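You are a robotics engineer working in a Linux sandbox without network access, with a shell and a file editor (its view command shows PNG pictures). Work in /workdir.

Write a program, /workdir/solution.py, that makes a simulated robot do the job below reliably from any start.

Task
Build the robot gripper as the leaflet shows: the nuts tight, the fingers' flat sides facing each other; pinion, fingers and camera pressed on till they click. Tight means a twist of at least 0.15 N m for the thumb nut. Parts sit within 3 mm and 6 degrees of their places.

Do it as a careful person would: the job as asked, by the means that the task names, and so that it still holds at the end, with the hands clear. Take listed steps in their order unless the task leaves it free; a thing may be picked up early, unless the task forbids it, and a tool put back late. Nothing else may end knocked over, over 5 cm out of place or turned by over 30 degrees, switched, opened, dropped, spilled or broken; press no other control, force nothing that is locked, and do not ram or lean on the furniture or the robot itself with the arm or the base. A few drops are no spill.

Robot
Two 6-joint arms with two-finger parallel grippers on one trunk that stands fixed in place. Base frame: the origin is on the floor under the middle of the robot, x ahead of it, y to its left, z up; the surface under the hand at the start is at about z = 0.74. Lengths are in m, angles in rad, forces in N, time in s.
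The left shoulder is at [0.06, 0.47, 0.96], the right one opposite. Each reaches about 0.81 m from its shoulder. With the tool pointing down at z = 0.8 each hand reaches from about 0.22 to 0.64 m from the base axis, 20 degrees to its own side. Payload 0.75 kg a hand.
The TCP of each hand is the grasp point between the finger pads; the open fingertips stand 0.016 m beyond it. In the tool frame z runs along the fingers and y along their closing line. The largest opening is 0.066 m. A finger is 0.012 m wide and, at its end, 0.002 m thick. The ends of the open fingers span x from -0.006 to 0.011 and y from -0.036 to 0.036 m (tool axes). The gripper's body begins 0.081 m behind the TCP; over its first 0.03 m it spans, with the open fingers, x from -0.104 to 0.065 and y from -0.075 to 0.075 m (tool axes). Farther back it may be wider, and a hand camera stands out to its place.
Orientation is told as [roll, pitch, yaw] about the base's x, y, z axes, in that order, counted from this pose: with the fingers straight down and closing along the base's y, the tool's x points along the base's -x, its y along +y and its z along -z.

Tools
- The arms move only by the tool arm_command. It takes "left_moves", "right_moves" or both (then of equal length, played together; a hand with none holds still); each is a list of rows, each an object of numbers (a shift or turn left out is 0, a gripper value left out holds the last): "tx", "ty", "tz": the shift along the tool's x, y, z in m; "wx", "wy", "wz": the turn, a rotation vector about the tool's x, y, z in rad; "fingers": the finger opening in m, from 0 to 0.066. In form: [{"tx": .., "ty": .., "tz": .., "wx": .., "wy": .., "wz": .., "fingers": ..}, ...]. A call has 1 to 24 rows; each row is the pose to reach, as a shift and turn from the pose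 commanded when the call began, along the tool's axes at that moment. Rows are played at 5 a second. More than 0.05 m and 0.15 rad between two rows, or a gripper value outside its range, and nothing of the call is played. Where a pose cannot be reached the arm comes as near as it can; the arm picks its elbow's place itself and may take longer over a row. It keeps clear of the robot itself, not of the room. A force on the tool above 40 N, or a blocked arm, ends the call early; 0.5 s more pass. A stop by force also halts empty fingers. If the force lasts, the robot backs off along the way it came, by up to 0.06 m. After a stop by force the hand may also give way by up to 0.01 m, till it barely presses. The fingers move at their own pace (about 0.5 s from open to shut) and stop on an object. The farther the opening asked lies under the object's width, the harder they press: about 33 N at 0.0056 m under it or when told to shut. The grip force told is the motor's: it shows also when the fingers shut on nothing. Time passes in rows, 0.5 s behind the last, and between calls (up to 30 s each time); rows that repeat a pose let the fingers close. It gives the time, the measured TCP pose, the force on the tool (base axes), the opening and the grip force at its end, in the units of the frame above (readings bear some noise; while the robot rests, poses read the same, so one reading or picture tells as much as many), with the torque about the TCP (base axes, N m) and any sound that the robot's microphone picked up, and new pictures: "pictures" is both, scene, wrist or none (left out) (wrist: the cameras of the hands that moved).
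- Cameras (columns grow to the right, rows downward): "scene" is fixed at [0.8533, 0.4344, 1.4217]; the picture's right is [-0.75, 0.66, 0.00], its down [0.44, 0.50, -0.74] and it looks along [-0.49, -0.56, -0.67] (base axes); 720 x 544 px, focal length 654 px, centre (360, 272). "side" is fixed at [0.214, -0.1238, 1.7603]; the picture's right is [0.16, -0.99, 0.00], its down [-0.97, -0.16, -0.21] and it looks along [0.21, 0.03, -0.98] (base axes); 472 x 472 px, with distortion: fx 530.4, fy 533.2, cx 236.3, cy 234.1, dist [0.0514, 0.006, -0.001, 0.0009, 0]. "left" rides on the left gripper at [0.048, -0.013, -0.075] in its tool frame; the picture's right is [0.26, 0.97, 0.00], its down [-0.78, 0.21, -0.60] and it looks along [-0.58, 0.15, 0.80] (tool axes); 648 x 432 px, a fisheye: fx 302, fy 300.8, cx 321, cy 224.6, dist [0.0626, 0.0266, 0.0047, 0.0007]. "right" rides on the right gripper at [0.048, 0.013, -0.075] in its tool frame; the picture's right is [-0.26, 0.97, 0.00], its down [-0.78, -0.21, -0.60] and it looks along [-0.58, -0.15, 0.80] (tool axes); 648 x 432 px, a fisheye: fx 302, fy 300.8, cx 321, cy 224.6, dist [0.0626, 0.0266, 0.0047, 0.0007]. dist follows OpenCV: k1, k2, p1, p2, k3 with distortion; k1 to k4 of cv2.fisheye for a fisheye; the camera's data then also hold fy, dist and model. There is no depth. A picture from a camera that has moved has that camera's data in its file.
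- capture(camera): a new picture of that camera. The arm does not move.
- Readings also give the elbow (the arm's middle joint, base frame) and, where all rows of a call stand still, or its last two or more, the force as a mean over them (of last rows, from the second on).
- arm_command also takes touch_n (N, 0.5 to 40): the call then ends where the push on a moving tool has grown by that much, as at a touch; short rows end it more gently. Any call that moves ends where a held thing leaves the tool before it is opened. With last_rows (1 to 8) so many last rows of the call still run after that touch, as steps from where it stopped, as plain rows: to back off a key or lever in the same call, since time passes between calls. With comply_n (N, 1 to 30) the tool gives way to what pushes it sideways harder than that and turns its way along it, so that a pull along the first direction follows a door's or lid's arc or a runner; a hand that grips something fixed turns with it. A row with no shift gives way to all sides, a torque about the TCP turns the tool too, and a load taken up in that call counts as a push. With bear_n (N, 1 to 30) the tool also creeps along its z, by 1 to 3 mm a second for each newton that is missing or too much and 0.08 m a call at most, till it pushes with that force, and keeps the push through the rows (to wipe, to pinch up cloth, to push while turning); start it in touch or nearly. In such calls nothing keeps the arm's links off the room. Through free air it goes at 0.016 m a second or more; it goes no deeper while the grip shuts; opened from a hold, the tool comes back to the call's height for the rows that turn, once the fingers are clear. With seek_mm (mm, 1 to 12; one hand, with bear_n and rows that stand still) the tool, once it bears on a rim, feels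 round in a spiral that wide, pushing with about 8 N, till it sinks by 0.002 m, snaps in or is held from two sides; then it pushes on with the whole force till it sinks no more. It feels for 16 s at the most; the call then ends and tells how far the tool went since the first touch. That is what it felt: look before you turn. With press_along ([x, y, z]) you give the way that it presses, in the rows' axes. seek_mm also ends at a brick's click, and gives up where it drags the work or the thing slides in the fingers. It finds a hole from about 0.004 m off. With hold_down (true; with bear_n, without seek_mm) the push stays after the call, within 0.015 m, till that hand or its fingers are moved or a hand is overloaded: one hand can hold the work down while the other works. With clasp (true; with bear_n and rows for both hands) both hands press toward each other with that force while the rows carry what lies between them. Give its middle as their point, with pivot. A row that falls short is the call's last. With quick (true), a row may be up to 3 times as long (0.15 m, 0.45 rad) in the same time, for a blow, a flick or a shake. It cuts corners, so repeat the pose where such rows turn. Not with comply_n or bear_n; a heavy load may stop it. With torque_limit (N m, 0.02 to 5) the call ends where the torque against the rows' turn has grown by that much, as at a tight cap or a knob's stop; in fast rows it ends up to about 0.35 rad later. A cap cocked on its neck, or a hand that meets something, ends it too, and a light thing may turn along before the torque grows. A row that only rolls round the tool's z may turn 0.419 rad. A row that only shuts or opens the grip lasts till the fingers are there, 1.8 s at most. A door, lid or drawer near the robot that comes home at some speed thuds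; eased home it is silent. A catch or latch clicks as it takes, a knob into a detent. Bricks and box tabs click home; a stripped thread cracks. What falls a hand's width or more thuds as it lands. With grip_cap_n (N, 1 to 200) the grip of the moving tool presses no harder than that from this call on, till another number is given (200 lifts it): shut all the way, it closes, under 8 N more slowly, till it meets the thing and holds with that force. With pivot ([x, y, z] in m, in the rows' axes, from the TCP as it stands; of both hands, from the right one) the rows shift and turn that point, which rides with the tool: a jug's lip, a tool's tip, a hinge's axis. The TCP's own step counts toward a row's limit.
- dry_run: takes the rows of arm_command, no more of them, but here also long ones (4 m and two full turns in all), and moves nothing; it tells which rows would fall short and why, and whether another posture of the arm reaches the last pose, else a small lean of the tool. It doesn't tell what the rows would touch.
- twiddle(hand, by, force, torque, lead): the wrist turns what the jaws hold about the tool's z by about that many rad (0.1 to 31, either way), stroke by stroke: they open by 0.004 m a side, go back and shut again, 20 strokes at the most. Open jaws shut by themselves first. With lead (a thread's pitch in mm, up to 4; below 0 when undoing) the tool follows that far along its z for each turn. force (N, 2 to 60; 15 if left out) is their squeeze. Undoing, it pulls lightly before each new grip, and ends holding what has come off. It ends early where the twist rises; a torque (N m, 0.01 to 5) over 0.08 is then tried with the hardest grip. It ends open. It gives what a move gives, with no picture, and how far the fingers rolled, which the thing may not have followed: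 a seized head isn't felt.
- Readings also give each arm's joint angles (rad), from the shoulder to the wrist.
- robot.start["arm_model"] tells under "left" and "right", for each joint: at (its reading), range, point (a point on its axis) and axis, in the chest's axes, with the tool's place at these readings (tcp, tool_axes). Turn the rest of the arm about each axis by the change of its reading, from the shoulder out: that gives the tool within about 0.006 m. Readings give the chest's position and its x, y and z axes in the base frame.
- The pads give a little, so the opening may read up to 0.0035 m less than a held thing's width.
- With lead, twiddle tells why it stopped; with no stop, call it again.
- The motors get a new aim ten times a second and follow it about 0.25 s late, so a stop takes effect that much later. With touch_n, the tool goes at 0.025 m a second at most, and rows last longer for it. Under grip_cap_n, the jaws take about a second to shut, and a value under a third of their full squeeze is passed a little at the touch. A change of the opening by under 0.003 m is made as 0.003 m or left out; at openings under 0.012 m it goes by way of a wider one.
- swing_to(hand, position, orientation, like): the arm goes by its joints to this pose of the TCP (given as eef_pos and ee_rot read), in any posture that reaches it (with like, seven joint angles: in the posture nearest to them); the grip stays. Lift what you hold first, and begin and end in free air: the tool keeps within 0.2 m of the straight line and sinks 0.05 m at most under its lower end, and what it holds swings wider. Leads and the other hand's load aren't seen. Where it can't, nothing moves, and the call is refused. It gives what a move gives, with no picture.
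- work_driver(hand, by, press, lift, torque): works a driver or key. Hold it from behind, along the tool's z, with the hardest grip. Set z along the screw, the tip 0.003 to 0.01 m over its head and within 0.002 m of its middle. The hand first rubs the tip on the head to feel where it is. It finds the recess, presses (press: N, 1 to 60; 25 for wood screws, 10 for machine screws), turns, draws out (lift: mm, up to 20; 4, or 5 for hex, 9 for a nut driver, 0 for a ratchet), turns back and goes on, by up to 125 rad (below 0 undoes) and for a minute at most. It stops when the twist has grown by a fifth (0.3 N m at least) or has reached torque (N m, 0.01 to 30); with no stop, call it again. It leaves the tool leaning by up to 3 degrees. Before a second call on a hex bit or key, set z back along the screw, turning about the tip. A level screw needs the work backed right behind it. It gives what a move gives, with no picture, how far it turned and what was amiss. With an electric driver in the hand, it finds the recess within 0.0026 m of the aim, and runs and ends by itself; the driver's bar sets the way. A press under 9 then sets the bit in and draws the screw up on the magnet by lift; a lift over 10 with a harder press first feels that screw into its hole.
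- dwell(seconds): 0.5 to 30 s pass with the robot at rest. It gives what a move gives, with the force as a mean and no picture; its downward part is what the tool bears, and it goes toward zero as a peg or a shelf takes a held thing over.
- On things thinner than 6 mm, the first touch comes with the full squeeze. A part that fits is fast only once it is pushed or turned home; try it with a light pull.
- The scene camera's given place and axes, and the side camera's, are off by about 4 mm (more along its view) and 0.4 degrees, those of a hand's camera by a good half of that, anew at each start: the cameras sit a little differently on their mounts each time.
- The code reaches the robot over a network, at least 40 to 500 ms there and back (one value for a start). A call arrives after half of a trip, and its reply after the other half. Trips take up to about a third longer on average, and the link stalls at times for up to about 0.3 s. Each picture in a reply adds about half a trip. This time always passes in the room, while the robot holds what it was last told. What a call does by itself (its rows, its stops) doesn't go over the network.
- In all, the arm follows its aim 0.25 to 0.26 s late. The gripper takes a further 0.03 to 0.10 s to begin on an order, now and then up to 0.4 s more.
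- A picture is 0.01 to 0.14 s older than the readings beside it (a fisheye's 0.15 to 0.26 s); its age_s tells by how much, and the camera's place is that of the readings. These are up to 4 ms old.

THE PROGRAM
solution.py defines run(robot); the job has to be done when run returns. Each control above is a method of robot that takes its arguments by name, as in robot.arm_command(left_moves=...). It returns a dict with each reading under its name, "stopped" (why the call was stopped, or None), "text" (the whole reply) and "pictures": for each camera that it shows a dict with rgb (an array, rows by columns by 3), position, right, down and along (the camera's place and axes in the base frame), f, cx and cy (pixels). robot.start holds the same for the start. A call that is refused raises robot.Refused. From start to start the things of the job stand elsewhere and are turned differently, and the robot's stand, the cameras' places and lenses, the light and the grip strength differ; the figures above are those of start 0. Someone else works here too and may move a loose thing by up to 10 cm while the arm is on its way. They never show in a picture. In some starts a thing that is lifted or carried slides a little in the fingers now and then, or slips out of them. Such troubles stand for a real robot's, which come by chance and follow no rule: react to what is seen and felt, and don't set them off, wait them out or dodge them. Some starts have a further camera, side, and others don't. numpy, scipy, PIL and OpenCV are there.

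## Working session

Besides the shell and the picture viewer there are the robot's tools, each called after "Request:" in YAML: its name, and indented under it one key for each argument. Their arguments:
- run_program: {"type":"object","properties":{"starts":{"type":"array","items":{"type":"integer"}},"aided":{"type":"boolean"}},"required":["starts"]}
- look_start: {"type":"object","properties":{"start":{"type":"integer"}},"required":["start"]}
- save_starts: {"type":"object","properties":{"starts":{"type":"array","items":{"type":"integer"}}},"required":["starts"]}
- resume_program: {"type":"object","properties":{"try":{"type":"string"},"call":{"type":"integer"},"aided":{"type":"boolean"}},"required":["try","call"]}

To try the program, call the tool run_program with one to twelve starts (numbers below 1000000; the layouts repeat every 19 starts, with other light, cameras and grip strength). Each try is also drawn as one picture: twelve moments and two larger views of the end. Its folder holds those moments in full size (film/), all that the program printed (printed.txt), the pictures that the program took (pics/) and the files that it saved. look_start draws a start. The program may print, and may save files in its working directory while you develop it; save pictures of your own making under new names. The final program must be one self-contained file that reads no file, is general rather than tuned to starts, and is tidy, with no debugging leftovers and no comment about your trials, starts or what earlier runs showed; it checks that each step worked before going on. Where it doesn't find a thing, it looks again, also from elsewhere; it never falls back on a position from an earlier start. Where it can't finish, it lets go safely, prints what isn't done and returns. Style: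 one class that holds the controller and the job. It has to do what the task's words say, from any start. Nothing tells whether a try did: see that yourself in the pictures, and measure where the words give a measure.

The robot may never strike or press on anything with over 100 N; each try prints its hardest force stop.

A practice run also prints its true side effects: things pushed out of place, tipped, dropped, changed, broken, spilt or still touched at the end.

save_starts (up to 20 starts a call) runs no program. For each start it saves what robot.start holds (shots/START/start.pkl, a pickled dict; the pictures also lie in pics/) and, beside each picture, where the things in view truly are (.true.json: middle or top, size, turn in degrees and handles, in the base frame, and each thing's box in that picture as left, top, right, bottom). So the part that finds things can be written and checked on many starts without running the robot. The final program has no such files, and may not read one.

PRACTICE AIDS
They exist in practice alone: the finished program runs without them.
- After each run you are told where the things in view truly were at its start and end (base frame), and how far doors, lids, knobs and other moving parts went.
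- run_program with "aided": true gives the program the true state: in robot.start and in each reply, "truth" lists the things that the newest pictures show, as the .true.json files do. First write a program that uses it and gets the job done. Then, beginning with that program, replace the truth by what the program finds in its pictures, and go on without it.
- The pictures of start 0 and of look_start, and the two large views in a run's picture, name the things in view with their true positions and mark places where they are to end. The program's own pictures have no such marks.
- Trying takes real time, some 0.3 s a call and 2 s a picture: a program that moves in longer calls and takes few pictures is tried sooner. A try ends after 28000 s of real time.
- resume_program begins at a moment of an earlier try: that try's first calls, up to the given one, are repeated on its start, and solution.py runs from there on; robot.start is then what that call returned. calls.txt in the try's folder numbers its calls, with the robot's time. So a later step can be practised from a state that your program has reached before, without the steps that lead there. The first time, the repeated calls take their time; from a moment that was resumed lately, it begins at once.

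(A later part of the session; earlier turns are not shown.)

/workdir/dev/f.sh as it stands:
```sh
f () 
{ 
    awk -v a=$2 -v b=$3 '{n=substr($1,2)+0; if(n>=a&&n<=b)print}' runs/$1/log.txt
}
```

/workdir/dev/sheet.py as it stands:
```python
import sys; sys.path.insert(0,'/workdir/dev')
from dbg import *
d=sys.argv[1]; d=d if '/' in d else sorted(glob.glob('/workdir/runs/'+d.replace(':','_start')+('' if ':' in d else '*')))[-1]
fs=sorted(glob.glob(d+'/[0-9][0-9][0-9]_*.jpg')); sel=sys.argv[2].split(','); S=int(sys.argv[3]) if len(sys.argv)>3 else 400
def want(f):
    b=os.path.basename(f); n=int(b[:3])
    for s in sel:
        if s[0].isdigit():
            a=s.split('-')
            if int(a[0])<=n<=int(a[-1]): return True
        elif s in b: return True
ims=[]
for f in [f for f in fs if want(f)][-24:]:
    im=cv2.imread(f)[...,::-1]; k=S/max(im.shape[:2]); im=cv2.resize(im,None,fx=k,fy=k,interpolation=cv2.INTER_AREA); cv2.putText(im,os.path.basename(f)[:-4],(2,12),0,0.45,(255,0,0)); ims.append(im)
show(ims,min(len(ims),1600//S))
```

```bash
cd /workdir; cat src/i_fit.py
```

```text
from h_hand import *


class Fitter(Handler):

    # ------------------------------------------------------------ watching the work

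    def on_slider(self, slider):
        """The fitted parts that ride on one of the racks, or for 0 those that are fixed on the base."""
        return [step.part for step in self.steps if step.part and step.slider == slider]

    def assembly(self, *without):
        """The base and the fitted parts, with their poses in the base's axes."""
        return [(self.base_shape, np.eye(4))] + [(step.part.kind.shape, step.part.place) for step in self.steps
                                                 if step.part and not any(step.part is part for part in without)]

    def held(self, view, base):
        """What the hand of a view holds, with its pose in the base's axes."""
        load = view.arm.load
        return [(load.kind.shape, inverse(base) @ view.tool @ load.hold)] if load else []

    def set_place(self, part, offset):
        part.place = shift(offset) @ part.goal
        part.pose = self.base @ part.place

    def sight_assembly(self, view, guess):
        """The pose of the base by a picture of it and of the parts that are fixed on it; the guess if too little shows."""
        sliding = self.on_slider(-1) + self.on_slider(1)
        others = [(shape, guess @ N) for shape, N in self.held(view, guess) + [(part.kind.shape, part.place) for part in sliding]]
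        bodies, sights = self.assembly(*sliding), [(view, view.camera)]
        found = fit(bodies, guess, sights, np.repeat([0.002, 0.01], 3), (5, 4, 3, 2, 1.5, 1, 1), None, others)
        if found.support < 0.45 and found.count > 50:
            for start in [self.base] + [shift(0.003 * way) @ guess for way in (X, -X, Y, -Y, UP)]:
                other = fit(bodies, start, sights, np.repeat([0.003, 0.03], 3), (7, 5, 3, 2, 1.5, 1, 1), None, others)
                found = max(found, other, key=lambda item: item.support)
        self.note('assembly', view, found, guess)
        return found.pose if found.support > 0.3 and found.count > 50 else guess

    def keep_up_with(self, seen):
        """Take the base to be where it is seen, if that shows that the mat has been pushed aside."""
        way = (seen - self.base)[:3, 3] * (1, 1, 0)
        if np.linalg.norm(way) > 3 * MM:
            self.base = pose(rot_z(np.arctan2(seen[1, 0], seen[0, 0])), self.base[:3, 3] + way)
            self.note('log', 'REBASE', way * 1e3)
            for step in self.steps:
                if step.part:
                    step.part.pose = self.base @ step.part.place

    def slid_by(self, slider):
        """How far along the track a rack is known to be from its place."""
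        return sum((part.place - part.goal)[1, 3] for part in self.on_slider(slider)[:1])

    def sight_slider(self, view, base, slider):
        """The displacement of a rack, with what is on it, from its place; None if the picture does not show it."""
        group, camera, ys = self.on_slider(slider), inverse(base) @ view.camera, slider * np.arange(-13, 11) * MM
        bodies, others = [(part.kind.shape, part.goal) for part in group], self.assembly(*group) + self.held(view, base)
        patch = make_patch(view, camera, move(group[0].goal, group[0].kind.shape.middle), 0.048, 100)
        counts, sums = colour_fills(patch, [[(shape, shift(Y * y) @ N) for shape, N in bodies] for y in ys], others)
        best = np.argmax(sums - 1.5 * np.abs(ys - self.slid_by(slider)) / MM)
        found = fit(bodies, shift(Y * ys[best]), [(view, camera)], (0.0004, 0.0015, 0.0004, 0.004, 0.008, 0.01),
                    (3, 2, 1.5, 1, 1), None, others)
        self.note('slider', view, base, slider, found, bodies, ys[best], counts[best], sums[best])
        if sums[best] < 30 + 0.25 * counts[best]:
            return None
        for part in group:
            self.set_place(part, Y * (move(found.pose, PEG * (1, slider, 1))[1] - PEG[1] * slider))
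        return found.pose

    def sight_part(self, view, base, part):
        """By a picture: whether a fitted part is there at all, and whether it sits where it should."""
        shape, camera, others = part.kind.shape, inverse(base) @ view.camera, self.assembly(part)
        found = fit([(shape, np.eye(4))], part.place, [(view, camera)], np.repeat([0.002, 0.03], 3), (5, 4, 3, 2, 1.5, 1, 1),
                    None, others)
        patch = make_patch(view, camera, move(found.pose, shape.middle), 1.1 * shape.radius, 64)
        (count,), (total,) = colour_fills(patch, [[(shape, found.pose)]], others)
        off = np.linalg.norm(move(found.pose, shape.middle) - move(part.place, shape.middle))
        there = found.support + 0.4 * total / (count + 30) > 0.5 and found.count > 30
        self.note('placed', view, part, found, base, total / (count + 30))
        return there, there and off < 3 * MM and unlike(part.kind, found.pose, part.place) < 0.1 + 0.1 * part.kind.round

    def check_part(self, part, views, strictly=True):
        """Tell by these views, and if they leave doubt by further ones, whether a fitted part is on its place."""
        for k in range(3):
            if k == len(views):
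                views.append(self.close_view(part, views))
            base = self.sight_assembly(views[k], self.base)
            for slider in filter(self.on_slider, (-1, 1)):
                self.sight_slider(views[k], base, slider)
            if self.sight_part(views[k], base, part)[strictly]:
                return True
        return False

    def confirm(self, step, views):
        """Count a fitted part as loose again if it is not seen on its place."""
        part = step.part
        if not self.check_part(part, views, not part.kind.clicks and step.name not in ('nut', 'pad') and step.doubts < 2):
            part.step, step.part, step.done = None, None, False
            step.doubts += 1
            raise Trouble(f'the {step.name} is not on its place')

    def observe(self, arm, job):
        """From the last picture: how far the held part is from its goal, in the base's axes."""
        view = self.hand_view(arm)
        self.check_hold(arm, view)
        job.base = self.sight_assembly(view, job.base)
        if job.step.slider and self.on_slider(job.step.slider):
            seen, mouth = self.sight_slider(view, job.base, job.step.slider), job.place[:3, 3] + UP * job.step.depth
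            way = Y * self.slid_by(job.step.slider) if seen is None else move(seen, mouth) - mouth
            job.goal = shift(way * (1, 1, 0)) @ job.place
        return self.misplacement(arm, job)

    def misplacement(self, arm, job):
        at = inverse(job.base) @ arm.tool @ arm.load.hold
        return np.r_[at[:3, 3] - job.goal[:3, 3], turn_vector(at[:3, :3] @ job.goal[:3, :3].T)]

    # ------------------------------------------------------------ fitting a part

    def joints_for(self, arm, job, offset):
        """The joint angles that put the held part at an offset from its goal, by what was learnt so far."""
        M = shift(offset) @ job.goal
        return backward(arm.shoulder, self.base @ nudged(M, job.bias, M[:3, 3]) @ inverse(arm.load.hold))

    def push(self, arm, force):
        """The lead of the joints that makes the hand press its part down with a force."""
        return -force * jacobian(arm.shoulder, arm.q, (arm.tool @ arm.load.hold)[:3, 3])[2] / STIFFNESS

    def land(self, arm, job, aside, high, low, in_air=False):
        """Hop to one height over the goal and come down to another, each joint always from the same side; learn from it."""
        top, end = (self.joints_for(arm, job, np.r_[aside, height]) for height in (high, low))
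        (sag, friction), level = leads(arm, end), np.array([1, 0, 0, 1, 0, 1])
        drag = friction * np.where(level, 1, np.sign(end - top))
        rise = backward(arm.shoulder, shift((0, 0, max(0, high - self.misplacement(arm, job)[2]))) @ arm.tool)
        aims = [rise + sag - drag * (1 - level)] * 2 + [top + sag - drag * (1 + level)]
        n = int((high - low) / 0.002) + 1
        aims += [top + (end - top) * k / n + sag + drag * (1 - 3 * level * max(0, 1 - k / 3)) for k in range(1, n + 1)]
        meant, hold = shift(np.r_[aside, low]) @ job.goal, arm.load.hold
        self.drive(arm, aims + aims[-1:], pictures='wrist')
        off = self.observe(arm, job)
        at = inverse(job.base) @ arm.tool @ hold
        error = np.r_[(at - meant)[:3, 3] * (1, 1, in_air), turn_vector(at[:3, :3] @ meant[:3, :3].T)]
        limit = np.repeat([0.008, 0.06], 3)
        job.bias = np.clip(job.bias - error * max(0.35, 0.8 / (1 + job.landings / 2)), -limit, limit)
        job.landings += 1
        self.note('try', job, off, arm, aside)
        return off

    def approach(self, arm, job):
        """Bring the held part just over its goal; gives how far it is from that goal."""
        depth, at_goal = job.step.depth, self.base @ job.goal @ inverse(arm.load.hold)
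        self.travel(arm, shift((0, 0, depth + 0.018)) @ at_goal, rest=1, pictures='wrist')
        self.observe(arm, job)
        self.keep_up_with(job.base)
        if not np.isfinite(strain(arm, self.joints_for(arm, job, UP * depth))):
            raise Trouble(f'the {job.step.name} cannot reach its place as it is held')
        return self.land(arm, job, (0, 0), depth + 0.015, depth + 0.007, True)

    def likely_spots(self, misses):
        """Where to try next, beside where the goal is seen: the likeliest spot that the misses so far leave."""
        steps = np.linspace(-2.5, 2.5, 21) * MM
        grid = np.stack(np.meshgrid(steps, steps), -1)
        chance = np.exp(-0.5 * (grid ** 2).sum(-1) / (0.7 * MM) ** 2)
        for miss in misses:
            chance *= 1 - 0.7 * np.exp(-0.5 * ((grid - miss) ** 2).sum(-1) / (0.45 * MM) ** 2)
        return grid.reshape(-1, 2)[cv2.GaussianBlur(chance, (0, 0), 2).argmax()]

    def engage(self, arm, job):
        """Set the part down on its place again and again till it goes in, and let it sink; gives the height left."""
        depth = job.step.depth
        while job.landings < 20 and (job.landings < 4 or self.has_room(arm, job)):
            off = self.land(arm, job, self.likely_spots(job.misses), depth + 0.007, depth - 0.006)
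            left, aside = off[2], np.hypot(*off[:2])
            if self.has_clicked(job):
                return 0
            job.misses.append(off[:2])
            if job.step.name == 'pad' and left > depth + 0.002:
                self.learn_from_rim(arm, job, left)
            if left < depth - 0.0022 and aside < job.kind.play:
                left = self.sink(arm, job, left)
                if left < off[2] - 0.003 or left < job.kind.drop + 0.003 or self.has_clicked(job):
                    return left
            if left < depth - 0.0012 and aside < job.kind.snug:
                return left
        raise Trouble(f'the {job.step.name} does not go on')

    def learn_from_rim(self, arm, job, height):
        """A part that stands on the rim of its place is at the rim's height; put its distance from the camera right by that."""
        sight = unit(move(arm.load.hold, job.kind.shape.middle) - arm.mount[:3, 3])
        excess = np.clip(height - job.step.depth + 0.5 * MM, -0.005, 0.005)
        arm.load.hold = shift(sight * excess / max(0.6, -arm.tool[2, :3] @ sight)) @ arm.load.hold
        job.misses = []

    def has_room(self, arm, job):
        """Whether the fingers, as they now hold the part, can follow it all the way to its place."""
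        tool = self.base @ shift(UP * job.kind.drop) @ job.goal @ inverse(arm.load.hold)
        return self.clearance(arm, tool, arm.load.width, self.obstacles(), False) > -1.5 * MM

    def has_clicked(self, job):
        return job.kind.clicks and 'snap' in self.sounds

    def sink(self, arm, job, height):
        """Lower a part that has gone in till it meets something; gives the height left."""
        start, whole = arm.tool, height - job.kind.drop + (0 if job.kind.drop else 0.003)
        stages = max(1, int(np.ceil(whole / 0.007)))
        for k in range(stages):
            a, b = (shift(-UP * max(whole, 0) * i / stages) @ start for i in (k, k + 1))
            self.follow(arm, self.straight(arm, a, b, 0.002), rest=1)
            if arm.tool[2, 3] - b[2, 3] > 0.0045:
                break
        self.note('sink', job, arm, height - start[2, 3] + arm.tool[2, 3])
        return height - start[2, 3] + arm.tool[2, 3]

    def press(self, arm, job, left):
        """Press the part home, harder stage by stage till it clicks if it is one that does; tells whether it is home."""
        start, lead = arm.tool, self.lag(arm) - leads(arm, arm.q)[0]
        for force in job.kind.forces:
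            if self.has_clicked(job) or arm.force[2] > 32 or (start - arm.tool)[2, 3] > max(left, 0) + 0.004 + job.kind.snug:
                break
            q = backward(arm.shoulder, shift(UP * (arm.tool - start)[2, 3]) @ start)
            before, lead = lead, self.push(arm, force)
            stopped = self.send(arm, [q + leads(arm, q)[0] + before + (lead - before) * share for share in (0.4, 0.7, 1, 1)])
            self.note('press', job, arm, force, (arm.tool - start)[2, 3])
            if stopped or force > 20 and left - (start - arm.tool)[2, 3] > job.step.depth - 0.003 > 0.005:
                break
        self.relax(arm, pictures='wrist')
        if job.kind.clicks:
            return self.has_clicked(job)
        off = self.observe(arm, job)
        self.note('home', job, off, arm)
        if job.kind.snug and off[2] > job.step.depth / 2:
            self.learn_from_rim(arm, job, off[2])
            return False
        return np.hypot(*off[:2]) < job.kind.play and (job.kind.snug or -0.004 < off[2] < job.kind.drop + 0.0035)

    def fit_part(self, step):
        arm, goal = self.fetch(step)
        arm.load.job = Rec(step=step, kind=arm.load.kind, base=self.base, place=goal, goal=goal, bias=np.r_[UP * 0.0015, 0, 0, 0],
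                           landings=0, misses=[], caught=False)
        self.note('fetched', step, arm, arm.load.job)
        self.finish_part(arm, arm.load.job)

    def finish_part(self, arm, job):
        self.sounds = ''
        if job.step.name == 'nut':
            return self.start_nut(arm, job)
        self.approach(arm, job)
        if not any(self.press(arm, job, self.engage(arm, job)) for _ in range(5 if job.kind.snug else 3)):
            raise Trouble(f'the {job.step.name} does not go home')
        self.leave(arm, job)
        self.glide(arm, self.raised(arm, arm.tool, 0.02), fingers=WIDEST, rest=1, pictures='wrist')
        self.confirm(job.step, [self.hand_view(arm)])

    def leave(self, arm, job):
        """Let go of a part that is on its place."""
        part, step = arm.load.part, job.step
        gap = next((gap for gap in (0.005, 0.003) if self.clearance(
            arm, arm.tool, min(WIDEST, arm.load.width + 2 * gap), self.obstacles(), False) > MM), 0.002)
        offset = Y * self.slid_by(step.slider) + UP * NUT_RUN * (step.name == 'nut')
        part.step, step.part, part.goal = step, part, job.place
        try:
            self.let_go(arm, gap)
        finally:
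            self.set_place(part, offset)

    # ------------------------------------------------------------ the racks' places along the track

    def straddle(self, point, opening):
        """The arm, and its tool's pose, whose fingers stand best to both sides of a point along the track."""
        options, things = [], self.obstacles()
        for arm, yaw, tilt in itertools.product(self.arms, (0, np.pi), (0, 0.15, -0.15, 0.3, -0.3, 0.45, -0.45, 0.6, -0.6)):
            R = rot_z(yaw) @ DOWN @ rot_y(tilt)
            tool = self.base @ pose(R, point - R @ PADS)
            cost = strain(arm, backward(arm.shoulder, np.array([tool, shift(UP * 0.05) @ tool]))).max() + 2 * tilt ** 2
            options.append((cost + 0.1 * arm.parked, arm, tool))
        for cost, arm, tool in sorted(options, key=lambda option: option[0]):
            if np.isfinite(cost) and self.clearance(arm, tool, opening, things) > 0.5 * MM:
                return arm, tool
        raise Trouble('no hand has room to shift the rack')

    def align_slider(self, slider, play):
        """Bring a rack back to its place along the track, between the closing fingers of an empty hand."""
        width = 0.018 if len(self.on_slider(slider)) > 1 else 0.0096
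        for _ in range(6):
            y = self.slid_by(slider)
            if abs(y) < play:
                return
            left = y - np.clip(y, -0.007, 0.007)
            target, opening = PEG * (1, slider, 1) + Y * left, width + 2 * (abs(y - left) + 0.004)
            arm, tool = self.straddle(target, opening)
            view = self.look_from(arm, tool @ shift((0, 0, -0.025)), fingers=opening)
            base = self.sight_assembly(view, self.base)
            self.sight_slider(view, base, slider)
            if abs(self.slid_by(slider) - y) > 0.0015 or abs(self.slid_by(slider)) < play:
                continue
            if not self.come_down(arm, shift(move(base, target) - move(self.base, target)) @ tool):
                raise Trouble('the hand met something beside the rack')
            for _ in range(3):
                base = self.sight_assembly(self.look_again(arm), base)
                aside = (move(inverse(base) @ arm.tool, PADS) - target)[1]
                if abs(aside) < 0.6 * MM:
                    break
                self.glide(arm, shift(-aside * base[:3, 1]) @ arm.tool, rest=1)
            self.work_fingers(arm, width)
            self.note('nudge', arm, y, aside)
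            self.work_fingers(arm, opening)
            for part in self.on_slider(slider):
                self.set_place(part, Y * left)
            self.glide(arm, arm.tool @ shift((0, 0, -0.025)), rest=1, pictures='wrist')
            view = self.hand_view(arm)
            self.sight_slider(view, self.sight_assembly(view, base), slider)
        if abs(self.slid_by(slider)) > play + MM:
            raise Trouble('a rack does not stay on its place')
```

```bash
cd /workdir; . dev/f.sh; f 040_start74 678 800 | grep -v "assembly\|slider\|hold" | cut -c1-150 | head -70; grep -n "open end" runs/040_start*/log.txt | awk '{print $1,$(NF-1),$NF}' | sed 's/runs.040_//; s/.log.txt//' | tr '\n' ';'
```

```text
[683 2163] inspect pad 1.01 rival 0.74 tilt 0 [ -14. -299.   11.] #394
[683 2163] open end -1.16 1
[683 2163] MOVE pad right down [22, 33] elbow [np.float64(1.42), np.float64(1.6)] w 18 [ 0.  0. 11.]
[684 2171] hover 0.82 [ 0.7  0.3 -1.3  0.2 -0.4  0.4] #395
[685 2173] down [ 0.4 -1.1 -0.9  0.1 -0.2 -0.2]
[686 2175] shut right [ 0.1 -1.1  0.4  0.2 -0.  -0.2] open 16.8 of 18.0 23.8
[692 2190] inspect pad 1.02 rival 0.60 tilt 90 [ -16. -297.    6.] #398
[693 2195] inspect pad 1.03 rival 0.73 tilt 90 [ -16. -297.    6.] #399
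[696 2207] open end -0.44 5
[696 2207] MOVE pad right final [53, 38] elbow [np.float64(1.52), np.float64(0.91)] w 18 [ 0.  3. 11.]
[698 2220] hover 0.96 [ 0.2  0.4  2.9 -0.9 -0.6  1.2] #400
[699 2223] down [-0.5  0.7  1.7 -0.2 -0.2 -0.3]
[700 2224] shut right [-0.6  0.6  2.1 -0.2 -0.3 -0.1] open 16.8 of 18.0 24.4
[701 2226] ck held14 701
[704 2237] TRY pad 1 [-2.8 -0.3] aim [0. 0.] z 6.9 [-0.1 -0.2 -0.1] enc 902.6 Fz 3.0 bias [1.6 0.3 1.6] 
[705 2241] TRY pad 2 [ 1.9 -0.9] aim [0. 0.] z 3.2 [ 0.7 -0.2 -0.2] enc 898.9 Fz 8.3 bias [0.1 0.  1.6] 
[706 2245] TRY pad 3 [0.1 0.6] aim [0. 0.] z -0.7 [-0.2  0.6  0.1] enc 898.9 Fz 7.0 bias [ 0.2 -0.5  1.6] 
[707 2249] TRY pad 4 [ 0.3 -0.3] aim [ 0.  -0.2] z -0.7 [ 0.4  0.4 -0.2] enc 898.8 Fz 9.3 bias [ 0.1 -0.7  1.6] 
[708 2253] TRY pad 5 [-0.2 -0.6] aim [-0.2  0. ] z -0.6 [ 0.1 -0.1  0.2] enc 898.8 Fz 6.0 bias [ 0.2 -0.7  1.6] 
[709 2257] TRY pad 6 [0.1 0.2] aim [-0.5  0.2] z -0.5 [ 0.2  0.3 -0.1] enc 898.6 Fz 9.1 bias [-0.1 -0.8  1.6] 
[710 2261] TRY pad 7 [-0.4 -0.6] aim [-0.8  0. ] z -0.6 [-0.  -0.1 -0. ] enc 898.8 Fz 9.4 bias [-0.2 -0.8  1.6] 
[711 2265] TRY pad 8 [-2.   0.3] aim [-0.8  0.2] z -0.5 [-0.2 -0.4  0.1] enc 899.1 Fz 8.0 bias [ 0.2 -1.   1.6] 
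[712 2269] TRY pad 9 [-0.8 -1.2] aim [-0.5  0.2] z -0.5 [-0.2  0.2  0.1] enc 899.0 Fz 7.0 bias [ 0.3 -0.4  1.6] 
[713 2273] TRY pad 10 [ 0.6 -0.2] aim [-0.5  0.5] z -0.4 [ 0.3  0.4 -0.1] enc 898.9 Fz 8.6 bias [-0.1 -0.2  1.6] 
[714 2277] TRY pad 11 [-0.3  0.7] aim [-0.5  0.5] z -0.5 [ 0.1  0.2 -0.1] enc 898.5 Fz 9.3 bias [-0.2 -0.2  1.6] 
[715 2280] TRY pad 12 [-2.7  1.3] aim [-0.8  0.2] z -0.5 [ 0.4 -0.2  0.2] enc 898.6 Fz 8.1 bias [ 0.5 -0.6  1.6] 
[716 2284] TRY pad 13 [-2.3  0.5] aim [-0.8  0.2] z -0.4 [-0.5 -0.5  0.3] enc 898.9 Fz 6.5 bias [ 1.  -0.7  1.6] 
[717 2289] TRY pad 14 [0.3 0.8] aim [-0.8  0.2] z -0.5 [-0.2  0.1  0.1] enc 898.8 Fz 7.2 bias [ 0.8 -0.9  1.6] 
[718 2293] TRY pad 15 [-1.7 -0.1] aim [-0.8  0.2] z -0.5 [-0.3 -0.2  0. ] enc 898.9 Fz 5.3 bias [ 1.  -0.8  1.6] 
[719 2298] TRY pad 16 [ 0.3 -0.1] aim [-0.8  0.2] z -0.4 [ 0.   0.5 -0.1] enc 898.8 Fz 5.9 bias [ 0.7 -0.6  1.6] 
[720 2302] TRY pad 17 [-1.6  1. ] aim [-0.8  0.2] z -0.5 [ 0.1 -0.2 -0.3] enc 898.6 Fz 8.6 bias [ 1.  -0.9  1.6] 
[721 2306] TRY pad 18 [-0.5 -1.1] aim [-0.8  0.2] z -0.5 [ 0.1 -0.1  0.1] enc 898.9 Fz 6.8 bias [ 0.8 -0.4  1.6] 
[722 2311] TRY pad 19 [0.2 0.3] aim [-0.8  0.2] z -0.5 [-0.2  0.4  0.1] enc 898.9 Fz 7.2 bias [ 0.5 -0.4  1.6] 
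[723 2315] TRY pad 20 [-0.6  0.3] aim [-0.8  0.2] z -0.4 [ 0.   0.2 -0.1] enc 898.9 Fz 6.5 bias [ 0.3 -0.5  1.6] 
[723 2315] TROUBLE the pad does not go on
[739 2372] survey 10
[741 2378] inspect pad 0.99 rival 0.00 tilt 0 [ -15. -301.   11.] #465
[741 2378] open end -1.17 1
[741 2378] MOVE pad right down [30, 32] elbow [np.float64(1.08), np.float64(1.34)] w 12 [ 0.  0. 11.]
[742 2386] hover 0.97 [-0.  -0.2 -0.5  1.   0.6  0.1] #466
[743 2388] down [-1.3  0.6 -0.2  0.  -0.  -0.2]
[744 2390] shut right [-1.2  0.1  1.1 -0.1 -0.  -0.2] open 11.0 of 12.0 24.3
[750 2405] inspect pad 0.92 rival 0.82 tilt 90 [ -14. -295.    9.] #469
[751 2410] inspect pad 0.96 rival 0.77 tilt 90 [ -14. -295.    9.] #470
[752 2415] open end 0.44 3
[752 2415] MOVE pad right down [38, 31] elbow [np.float64(1.74), np.float64(0.79)] w 12 [ 0.  0. 11.]
[753 2421] hover 0.87 [ 0.7 -0.3  1.9 -1.3 -0.3  0.6] #471
[754 2424] down [-0.5 -1.2 -0.   0.  -0.2 -0.3]
[755 2425] shut right [-0.2 -1.   0.6  0.  -0.2 -0.2] open 11.0 of 12.0 23.5
[762 2448] inspect pad 1.04 rival 0.78 tilt 0 [-144.  137.   11.] #474
[762 2448] open end 0.68 1
[762 2448] MOVE pad left final [15, 15] elbow [np.float64(1.42), np.float64(0.7)] w 18 [ 0.  0. 11.]
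[764 2460] hover 0.84 [-1.3  0.9  1.4 -0.3 -0.5 -0.1] #475
[765 2462] down [ 0.5 -0.8 -0.7  0.4 -0.1  0.1]
[766 2463] shut left [ 0.8  0.3  0.8  0.1  0.2 -0.1] open 17.0 of 18.0 24.4
[767 2465] ck held14 767
[769 2474] TRY pad 1 [-0.4 -0.5] aim [0. 0.] z 3.6 [ 0.2  0.7 -0.8] enc 904.7 Fz 2.0 bias [0.  0.2 4.2] 
[770 2478] TRY pad 2 [ 1.2 -2. ] aim [0. 0.] z 0.3 [-0.3 -0.6  0.1] enc 900.9 Fz 8.8 bias [-0.9  1.4  4.2] 
[771 2482] TRY pad 3 [ 0.6 -0.4] aim [0. 0.] z 0.1 [ 0.1 -0.2 -0.1] enc 900.7 Fz 6.3 bias [-1.   1.5  4.2] 
[772 2486] TRY pad 4 [-0.9  0.6] aim [-0.2  0. ] z 0.2 [-0.2 -0.2  0. ] enc 901.1 Fz 5.7 bias [-1.2  1.4  4.2] 
[773 2491] TRY pad 5 [-1.   0.5] aim [0. 0.] z -3.0 [-0.1  0.1 -0. ] enc 897.7 Fz 3.4 bias [-0.9  1.2  4.2] 
[776 2496] SINK left 1.3 F [ 4.2 -2.3  9.7] [ 0 20 14  6 -4 -2] 
[777 2498] PRESS 12 dz -0.1 F [ 4.7 -4.1 11.1] 
[778 2500] PRESS 22 dz -0.5 F [-2.2  0.1 17.9] 
[779 2502] PRESS 22 dz -0.5 F [-3.3  2.6 19. ] 
[780 2503] HOME [ 0.3 -0.3  2.9] [-0.   0.4 -0.6] F [-7.9  7.2 -1.5] False
[783 2508] PLACED pad sup 0.55 n 60 fill 0.82 [-0.3 -0.   2.2] [0.2 0.1 0.6] #501
[785 2519] down [-0.2 -1.  -0.2  0.2  0.2  0.1]
[791 2528] NUDGE left 9.7 ahead -0.5 open 18.0 
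[793 2531] DONE 14 pad cpu 330 mem 248
start50:516:[585 0.80 1;start50:550:[604 0.76 1;start50:557:[611 0.77 1;start51:528:[601 0.77 1;start51:561:[619 0.60 1;start58:21:[32 0.70 1;start58:589:[673 0.78 1;start58:622:[693 0.78 1;start59:490:[559 -0.57 3;start59:498:[568 -1.15 1;start59:507:[584 0.23 6;start59:515:[593 0.76 1;start59:548:[610 0.78 1;start60:555:[608 0.76 1;start60:588:[626 0.76 1;start60:687:[663 0.66 1;start62:533:[601 0.77 1;start62:568:[622 0.77 1;start64:479:[507 0.77 1;start64:521:[533 0.77 1;start65:544:[600 0.76 1;start65:582:[621 -0.50 2;start67:590:[698 0.78 1;start67:628:[718 0.69 1;start68:545:[620 0.76 1;start68:579:[639 0.79 1;start74:31:[60 0.67 2;start74:500:[569 0.26 6;start74:592:[601 0.56 1;start74:641:[635 -1.15 1;start74:650:[648 -0.47 5;start74:743:[683 -1.16 1;start74:752:[696 -0.44 5;start74:845:[741 -1.17 1;start74:854:[752 0.44 3;start74:862:[762 0.68 1;start93:29:[44 0.85 2;start93:572:[643 -0.35 6;start93:605:[663 0.77 1;
```

```bash
cd /workdir; cat src/f_find.py
```

```text
from e_core import *


class Finder(Core):

    # ------------------------------------------------------------ finding the loose parts

    def known_things(self, without=None):
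        return self.obstacles(without) + [(self.fixtures.flat, self.base)]

    def blots(self, view, colour, masks):
        """Blots of a colour that are not on these things: a point behind each one's middle, its radius and its area."""
        mask = likeness(view.image[::2, ::2] * view.gain, colour) > 0.2
        cells = np.argwhere(mask)
        eye, ways = view.camera[:3, 3], rays(view.lens, cells[:, ::-1] * 2.0) @ view.camera[:3, :3].T
        lengths = (self.base[2, 3] - eye[2]) / np.minimum(ways[:, 2], -0.05)
        ground = eye + ways * lengths[:, None]
        local = move(inverse(self.base), ground)
        keep = (lengths < 0.45) & ((local[:, :2] > WORK_LOW) & (local[:, :2] < WORK_HIGH)).all(1) & (before_leaflet(local) > -0.01)
        keep &= in_picture(view, move(inverse(view.camera), ground))[1]
        for shape, M in [(shape, view.camera @ N) for shape, N, _ in view.covers] + masks:
            back = inverse(M)
            keep[keep] = ~blocked(shape, move(back, eye), move(back, ground[keep]), -1.5 * MM)
        mask[tuple(cells[~keep].T)] = False
        count, labels = cv2.connectedComponents(cv2.morphologyEx(mask.astype(np.uint8), cv2.MORPH_OPEN, np.ones((2, 2))))
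        found = []
        for label in range(1, count):
            own = labels[tuple(cells.T)] == label
            if own.any():
                way, length = unit(ways[own].max(0) + ways[own].min(0)), lengths[own].mean()
                found.append(Rec(view=view, point=eye + way * length, area=own.sum() * (2 * length / view.lens.f[0]) ** 2,
                                 radius=np.linalg.norm(ways[own] - way, axis=1).max() * length, cost=length / -way[2]))
        return found

    def ground_under(self, kind, points):
        """Under each of some points, the height of what a loose part could rest on."""
        floor, eye = self.floor_under(points), points.mean(0) + 5 * UP
        if kind.name == 'keeper':
            floor = floor + RAIL_TOP * (np.abs(move(inverse(self.base), points) - self.fixtures.rails.middle)[:, :2] < 0.044).all(1)
        fixed = [(shape, self.base) for shape in (self.base_red, self.fixtures.rails, self.fixtures.socket)]
        fixed += [(part.kind.shape, part.pose) for part in self.parts if part.step]
        share = entries(fixed, eye, np.c_[points[:, :2], floor] - eye).min(0)
        return eye[2] + (floor - eye[2]) * np.minimum(share, 1)

    def on_ray(self, kind, turns, eye, point):
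        """For each of some rotations, the pose of a part that rests on the ground with its middle on a ray."""
        shape, way, poses = kind.shape, (point - eye) / (point - eye)[2], []
        levels = self.base[2, 3] + np.arange(0.1, -0.012, -0.002)
        ground = self.ground_under(kind, eye + way * (levels - eye[2])[:, None])
        for R in turns:
            height = (R @ shape.middle)[2] - (shape.corners @ R[2]).min()
            floor = ground[np.argmax(np.r_[(levels - height)[:-1] <= ground[:-1], True])]
            poses.append(laid(shape, R, (eye + way * (floor + height - eye[2]))[:2], floor))
        return poses

    def lies_level(self, kind, M):
        """Whether nothing under a part is higher than the ground round its centre, so that it cannot be leaning."""
        around = np.array([X, -X, Y, -Y]) * 0.004
        rim = self.ground_under(kind, (move(M, kind.shape.points[::4])[:, None] + around).reshape(-1, 3))
        return self.ground_under(kind, move(M, kind.centre) + 1.5 * around).min() > rim.max() - 2 * MM

    def masks_for(self, kind, M, others):
        """Of some things, those to be left out of a part's picture; if it lies high up, only those of its colour."""
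        low = move(M, kind.shape.corners)[:, 2].min() < self.base[2, 3] + 0.004
        return [(shape, N) for shape, N in others if low or kind.colour in shape.colours]

    def rate(self, view, kind, found, others):
        """How surely a fit shows the part: by the blot that it fills and by the edges that it explains."""
        seen = contrast(view, view.camera, kind.shape, found.pose, kind.colour, self.masks_for(kind, found.pose, others))
        edges = 0.4 + (found.support - 0.4) * found.count / kind.edge_count
        likely = 0.03 * ((kind.alike[:, :3, 2] @ found.pose[2, :3]).max() > 0.95) - 0.04 * (not at_rest(kind, found.pose))
        return (0.3 * seen.inside - 0.3 * seen.outside + 0.6 * edges) * min(1, 0.3 + seen.seen) + likely

    def identify(self, view, kind, point, slack, ups, others, most=6):
        """The poses, best first, in which a part may lie near a point with one of these directions up."""
        shape, eye, size = kind.shape, view.camera[:3, 3], 40 if kind.shape.radius < 0.03 else 56
        poses = self.on_ray(kind, postures(kind, ups, 12 * int(1.5 + shape.radius / 0.018)), eye, point)
        half = 1.25 * shape.radius
        patch = make_patch(view, view.camera, move(poses[0], shape.middle), half + slack, int(size * (1 + slack / half)),
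                           self.masks_for(kind, poses[0], others))
        matches, tried = match_outlines(patch, kind.colour, shape, poses, size), []
        upright = [match for match in matches if match[1][2, 2] > 0.95]
        reverse = [match for match in upright if match[1][:2, 0] @ upright[0][1][:2, 0] < -0.5]
        for _, M, way in upright[:1] + reverse[:1] + matches:
            rivals = [other for other, _ in tried if np.abs(other[2, :3] - M[2, :3]).max() < 0.01]
            if len(tried) < most and len(rivals) < 2 and all(unlike(kind, M, other) > 0.5 for other, _ in tried):
                tried.append((M, way))
        found = []
        for M, way in tried:
            M, = self.on_ray(kind, [M[:3, :3]], eye, move(M, shape.middle) + way)
            level = ups is kind.rests and self.lies_level(kind, M)
            found.append(self.refit(view, kind, M, LEVEL_SPREAD if level else LEANING_SPREAD, others))
        return sorted(found, key=lambda item: -item.score)

    def refit(self, view, kind, M, spread, others):
        wide = 3.0 + 0.002 * view.lens.f[0] / np.linalg.norm(M[:3, 3] - view.camera[:3, 3])
        found = fit([(kind.shape, np.eye(4))], M, [(view, view.camera)], spread, (wide, 4, 3, 3, 2, 1.5, 1, 1), kind.colour, others)
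        return Rec(kind=kind, pose=found.pose, score=self.rate(view, kind, found, others), support=found.support,
                   eye=view.camera[:3, 3], step=None, failures=0, shunned=[], handy=False)

    def take_stock(self, views):
        """Add the loose parts that these views show and that are not known yet: first beside known things, then on them."""
        for on_things, kind in itertools.product((False, True), sorted(self.kit.values(), key=lambda kind: -kind.shape.radius)):
            if not self.lacking(kind):
                continue
            sides = np.sort(kind.shape.high - kind.shape.low)
            usual, doubtful = 0.8 * sides[2] * np.mean(sides[:2]), []
            masks = [(shape, M) for shape, M in self.known_things() if not on_things or kind.colour in shape.colours]
            blots = [blot for view in views for blot in self.blots(view, kind.colour, masks) if 0.2 < blot.area / usual < 4]
            for blot in sorted(blots, key=lambda blot: blot.cost + 0.2 * abs(np.log(blot.area / usual)))[:8 + 4 * kind.count]:
                known = self.known_things()
                explained = any(blocked(shape, move(inverse(M), blot.view.camera[:3, 3]), move(inverse(M), blot.point[None]))[0]
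                                for shape, M in known if shape is kind.shape)
                if self.lacking(kind) and not explained:
                    slack = max(0.008, blot.radius - 0.5 * kind.shape.radius)
                    part = self.identify(blot.view, kind, blot.point, slack, kind.rests, known, 4)[0]
                    self.note('blot', blot, part)
                    if part.score > 0.82:
                        self.admit(part)
                    elif part.score > (0.3 if on_things else 0.5):
                        doubtful.append(part)
            for part in sorted(doubtful, key=lambda part: self.doubt(part) - part.score):
                if on_things or not self.doubt(part):
                    self.admit(part)

    def doubt(self, part):
        """How often a close look found no such part at this place."""
        middle = move(part.pose, part.kind.shape.middle)
        return sum(kind is part.kind and np.linalg.norm(middle - point) < 0.02 for kind, point in self.decoys)

    def lacking(self, kind):
        return kind.count - sum(part.kind is kind for part in self.parts)

    def admit(self, part):
        """Take a part on the list, unless all of its kind are there or something else fills its place."""
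        shape, middle = part.kind.shape, move(part.pose, part.kind.shape.middle)
        if self.lacking(part.kind) and before_leaflet(move(inverse(self.base), middle)) > -0.005 and all(
                distance_between(shape, part.pose, other, M) > -4 * MM and np.linalg.norm(middle - move(M, other.middle)) > 0.012
                for other, M in self.obstacles() if other is not self.fixtures.rails and other is not self.fixtures.pegs):
            self.parts.append(part)

    def survey_poses(self, low, high):
        """Few tool poses, each with its arm, from which the hand cameras see all of a rectangle on the table."""
        xs, ys = (np.linspace(a + 0.02, b - 0.02, int((b - a) / 0.025)) for a, b in zip(low, high))
        cells = np.stack([*np.meshgrid(xs, ys), np.zeros((len(ys), len(xs)))], -1).reshape(-1, 3)
        cells = move(self.base, cells[before_leaflet(cells) > 0.01])
        round_ = np.array([(0.025, 0, 0), (-0.025, 0, 0), (0, 0.025, 0), (0, -0.025, 0), (0, 0, 0.03)])
        options = []
        for arm in self.arms:
            for target in cells[self.rng.permutation(len(cells))[:40]]:
                for cost, tool in self.viewpoints(arm, target, 0.26, (-0.3, 0, 1), (-0.35, 0, 0.35))[:24:4]:
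                    if cost < 1 and tool[1, 3] * arm.side > -0.12 and self.clearance(arm, tool, WIDEST, []) > 0.019:
                        seen = Rec(image=np.empty((*arm.picture_size, 0)), lens=arm.lens)
                        points = move(inverse(tool @ arm.mount), cells[:, None] + round_)
                        free = in_picture(seen, points)[1].all(1)
                        ways = cells - (tool @ arm.mount)[:3, 3]
                        free &= (np.linalg.norm(ways, axis=1) < 0.36) & (unit(ways)[:, 2] < -0.65)
                        for N in jaw_poses(WIDEST):
                            back = inverse(N) @ arm.mount
                            free[free] = ~blocked(JAW, back[:3, 3], move(back, points[free].reshape(-1, 3))).reshape(-1, 5).any(1)
                        options.append((free, cost, arm, tool))
        unseen, chosen = np.ones(len(cells), bool), []
        while options and len(chosen) < 12:
            free, _, arm, tool = max(options, key=lambda o: (o[0] & unseen).sum() * (1 - 0.3 * o[1]))
            if (free & unseen).sum() < 3:
                break
            unseen &= ~free
            chosen.append((arm, tool))
        return sorted(chosen, key=lambda item: (item[0].parked, item[0].side, -abs(item[1][1, 3])))

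    def survey(self):
        """Look over the whole work area and find the loose parts anew."""
        views = [self.look_from(arm, tool, fingers=WIDEST) for arm, tool in self.survey_poses(WORK_LOW, WORK_HIGH)]
        self.parts = [part for part in self.parts if part.step]
        self.note('survey', views)
        self.take_stock(views)

    def close_view(self, part, earlier):
        """Look at a part from near by, if possible from another side than in some earlier views."""
        shape, choices = part.kind.shape, []
        target = move(part.pose, shape.middle)
        things = [(other, inverse(N)) for other, N in self.obstacles(part)
                  if other is not self.fixtures.rails and depth_in(other, move(inverse(N), target)) < -0.006]
        for arm, distance in itertools.product(self.arms, (0.15, 0.18, 0.22)):
            for cost, M in self.viewpoints(arm, target, distance + 0.6 * shape.radius, (-0.42, 0, 1), (0, 0.25, 0.5))[:40]:
                way = unit(target - (M @ arm.mount)[:3, 3])
                novelty = min([np.linalg.norm(way - unit(target - view.camera[:3, 3])) for view in earlier], default=0)
                choices.append((cost + 5 * distance + 0.3 * arm.parked + 2 * (way[2] + 0.8) ** 2 - 2 * min(novelty, 0.8), arm, M))
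        for _, arm, M in sorted(choices, key=lambda choice: choice[0]):
            eye = (M @ arm.mount)[:3, 3]
            if self.is_roomy(arm, M) and not any(blocked(other, move(back, eye), move(back, target[None]), -0.005)[0]
                                                 for other, back in things):
                return self.look_from(arm, M, fingers=WIDEST)
        raise Trouble(f'there is no view of the {part.kind.name}')

    def inspect(self, part):
        """Make sure of a loose part's pose by close views; tells whether the part is there."""
        kind, views, guesses, others = part.kind, [], [], self.obstacles(part)
        for _ in range(3):
            view, point = self.close_view(part, views), move(part.pose, kind.shape.middle)
            found = self.identify(view, kind, point, 0.01 + 0.3 * kind.shape.radius, kind.rests, others)
            if 0.3 < found[0].score < 0.85:
                point = move(found[0].pose, kind.shape.middle)
                found += self.identify(view, kind, point, 0.3 * kind.shape.radius, kind.leans, others)
                found.append(self.refit(view, kind, part.pose, LEANING_SPREAD, others))
                found.sort(key=lambda guess: -guess.score)
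            if found[0].score < 0.4 and not views:
                return False
            spread = (0.004, 0.004, 0.004, 0.06, 0.06, 0.06)
            guesses = [seen + [self.refit(view, kind, seen[0].pose, spread, others)] for seen in guesses[:3]]
            guesses += [[guess] + [self.refit(old, kind, guess.pose, spread, others) for old in views] for guess in found[:3]]
            views.append(view)
            guesses.sort(key=lambda seen: -sum(guess.score for guess in seen))
            scores = [np.mean([guess.score for guess in seen]) for seen in guesses]
            part.pose, part.score = self.merged(guesses[0]), scores[0]
            rival = max([score for score, seen in zip(scores, guesses) if unlike(kind, seen[0].pose, part.pose) > 0.5], default=0)
            self.note('inspect', view, part, rival)
            plain = part.pose[2, 2] > 0.95 and part.score > 0.82 and at_rest(kind, part.pose) and self.lies_level(kind, part.pose)
            if (plain or len(views) > 1) and part.score > 0.7 and part.score > rival + 0.04:
                break
        if part.score > 0.55 and kind.name == 'pad':
            self.find_open_end(part, views)
        return part.score > 0.55

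    def find_open_end(self, pad, views):
        """Turn a pad's pose end for end if its hole, a dark patch in one end face, is at the other end."""
        shape, evidence = pad.kind.shape, 0
        inner, rim = (np.stack([*np.meshgrid(np.linspace(-x, x, 7), ys), np.zeros((2, 7))], -1) * MM
                      for x, ys in ((4, (-0.8, 0.8)), (7, (-4.2, 4.2))))
        for k in range(6):
            if k >= len(views):
                if abs(evidence) > 0.4:
                    break
                views.append(self.close_view(pad, views))
            view = views[k]
            M = inverse(view.camera) @ self.refit(view, pad.kind, pad.pose, np.repeat([0.003, 0.05], 3), self.obstacles(pad)).pose
            facing = unit(inverse(M)[:3, 3] - shape.middle)[2]
            end = UP * (shape.high if facing > 0 else shape.low)
            a, b = (sample(view.image, project(view.lens, move(M, points + end))).mean() + 4 for points in (inner, rim))
            evidence += np.clip(np.log(a / b) / 0.09 + 1, -1.5, 1) * np.sign(facing) * max(0, abs(facing) - 0.15)
        self.note('open end', pad, evidence, len(views))
        if evidence < 0:
            pad.pose = pad.pose @ pad.kind.looks_alike[-1]

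    def merged(self, seen):
        """One pose from several sightings, each of them sure across its line of sight and less so along it."""
        kind, best = seen[0].kind, max(seen, key=lambda guess: guess.score)
        R, total, pull = best.pose[:3, :3], np.zeros((3, 3)), np.zeros(3)
        for guess in seen:
            middle = move(guess.pose, kind.shape.middle)
            way = unit(middle - guess.eye)
            weight = (np.eye(3) - 0.92 * np.outer(way, way)) * np.exp(10 * (guess.score - best.score))
            total, pull = total + weight, pull + weight @ middle
        up = R @ kind.ups[np.argmax(kind.ups @ R[2])]
        if up[2] > 0.998 and not kind.round:
            R = turn_onto(up, UP) @ R
        M = pose(R, np.linalg.solve(total, pull) - R @ kind.shape.middle)
        gap = move(M, kind.shape.corners)[:, 2].min() - self.ground_under(kind, move(M, [kind.centre]))[0]
        way = unit(move(M, kind.shape.middle) - best.eye)
        return shift(-way * gap / way[2]) @ M if abs(gap) < 0.004 and self.lies_level(kind, M) else M
```

```bash
cd /workdir; python dev/sheet.py 040:74 327-329 400; python - <<'E'
import cv2,numpy as np
a=cv2.imread('/workdir/tmp/a.png'); g=np.clip(a.astype(float)*3,0,255).astype(np.uint8); cv2.imwrite('/workdir/tmp/a.png',np.vstack([a,g]))
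E
cat dev/t_pad2.py | head -50; grep -n "def views_of" -A14 dev/*.py | head -40;  grep -n "def load_view" -A10 dev/*.py | head -30; grep -n "def mounts" -A6 dev/*.py
```

```text
import sys; sys.path.insert(0,'/workdir/dev')
from dbg import *
D=pickle.load(open('tmp/pads.pkl','rb'))
def shade(view,M,points):
    px,_=in_picture(view,move(inverse(view.camera)@M,np.array(points)*MM))
    return np.log(sample(view.image,px).mean(-1)+4)
ims=[]
for n,t,v,M in D:
    eye=move(inverse(M),v.camera[:3,3])-(0,0,0.011); e=unit(eye)
    lying=abs(M[2,2])<0.5
    f=[]
    for z,s in ((0.1,-1),(21.8,1)):
        if e[2]*s>0.2:
            inner=shade(v,M,[[(x,y,z) for x in np.linspace(-4,4,7)] for y in (-1.2,0,1.2)]).mean()
            rim=shade(v,M,[[(x,y,z) for x in np.linspace(-7,7,9)] for y in (-4.2,4.2)]).mean()
            f.append('end%+d face %.2f in %.2f rim %.2f d %.2f'%(s,e[2]*s,inner,rim,inner-rim))
    g=[]; pr_=[]
    for ax,half,other in ((0,8.8,4),(1,5.8,7)):
        s=np.sign(e[ax])
        if abs(e[ax])>0.3:
            zs=np.arange(0.9,21.1,0.5)
            P=[[((s*half,u,z) if ax==0 else (u,s*half,z)) for u in np.linspace(-other,other,9)] for z in zs]
            p=shade(v,M,P).mean(1); d=p[2:-2]-np.minimum(p[:-4],p[4:]); 
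            g.append('ax%d %.2f groove top %.2f bottom %.2f'%(ax,abs(e[ax]),d[-7:].min(),d[:7].min()))
    if lying or len(ims)<14 and n in(1,3):
        print(len(ims),n,'lying' if lying else 'up %.0f'%M[2,2],t.get('turn'),np.degrees(np.arctan2(M[1,2],M[0,2])).round(),f,g)
        im=overlay(v,[[(make_shape([block(-8.8,8.8,-5.8,5.8,0.1,21.8)],step=6),M)],[(make_shape([block(-.5,.5,-.5,.5,25,26)]),M)]],k=4,g=0.45); cv2.putText(im,str(len(ims)),(3,20),0,0.7,(255,0,0)); ims.append(cv2.resize(im,(260,260)))
show(ims,6)
dev/t_fix.py:4:def views_of(run):
dev/t_fix.py-5-    c=load_ck('/workdir/runs/%s/ck_ready.pkl'%run); out=[]
dev/t_fix.py-6-    for f in sorted(glob.glob('/workdir/runs/%s/pics/*.json'%run)):
dev/t_fix.py-7-        n=f.split('/')[-1][:-5].split('_')
dev/t_fix.py-8-        if n[1] not in('left','right'): continue
dev/t_fix.py-9-        d=json.load(open(f)); out.append((int(n[0]),n[1],f,d))
dev/t_fix.py-10-    return c,out
dev/t_fix.py-11-def load_view(c,name,f,d,mount0):
dev/t_fix.py-12-    arm=[a for a in c.arms if a.name==name][0]
dev/t_fix.py-13-    d=dict(d); d['rgb']=cv2.imread(f[:-5]+'.png')[...,::-1].copy(); v=make_view(d); v.rgb=d['rgb']
dev/t_fix.py-14-    v.arm=arm; v.read=place_of(d)@inverse(mount0[name]); v.opening=0.066; c.settle_view(v); return v
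dev/t_fix.py-15-def mounts(run):
dev/t_fix.py-16-    n=int(run.split('start')[1]); s=pickle.load(open('/workdir/shots/%d/start.pkl'%(n%19),'rb'))
dev/t_fix.py-17-    return {k:inverse(read_pose(s,k))@place_of(s['pictures'][k]) for k in('left','right')}
dev/t_fix.py:11:def load_view(c,name,f,d,mount0):
dev/t_fix.py-12-    arm=[a for a in c.arms if a.name==name][0]
dev/t_fix.py-13-    d=dict(d); d['rgb']=cv2.imread(f[:-5]+'.png')[...,::-1].copy(); v=make_view(d); v.rgb=d['rgb']
dev/t_fix.py-14-    v.arm=arm; v.read=place_of(d)@inverse(mount0[name]); v.opening=0.066; c.settle_view(v); return v
dev/t_fix.py-15-def mounts(run):
dev/t_fix.py-16-    n=int(run.split('start')[1]); s=pickle.load(open('/workdir/shots/%d/start.pkl'%(n%19),'rb'))
dev/t_fix.py-17-    return {k:inverse(read_pose(s,k))@place_of(s['pictures'][k]) for k in('left','right')}
dev/t_fix.py:15:def mounts(run):
dev/t_fix.py-16-    n=int(run.split('start')[1]); s=pickle.load(open('/workdir/shots/%d/start.pkl'%(n%19),'rb'))
dev/t_fix.py-17-    return {k:inverse(read_pose(s,k))@place_of(s['pictures'][k]) for k in('left','right')}
```

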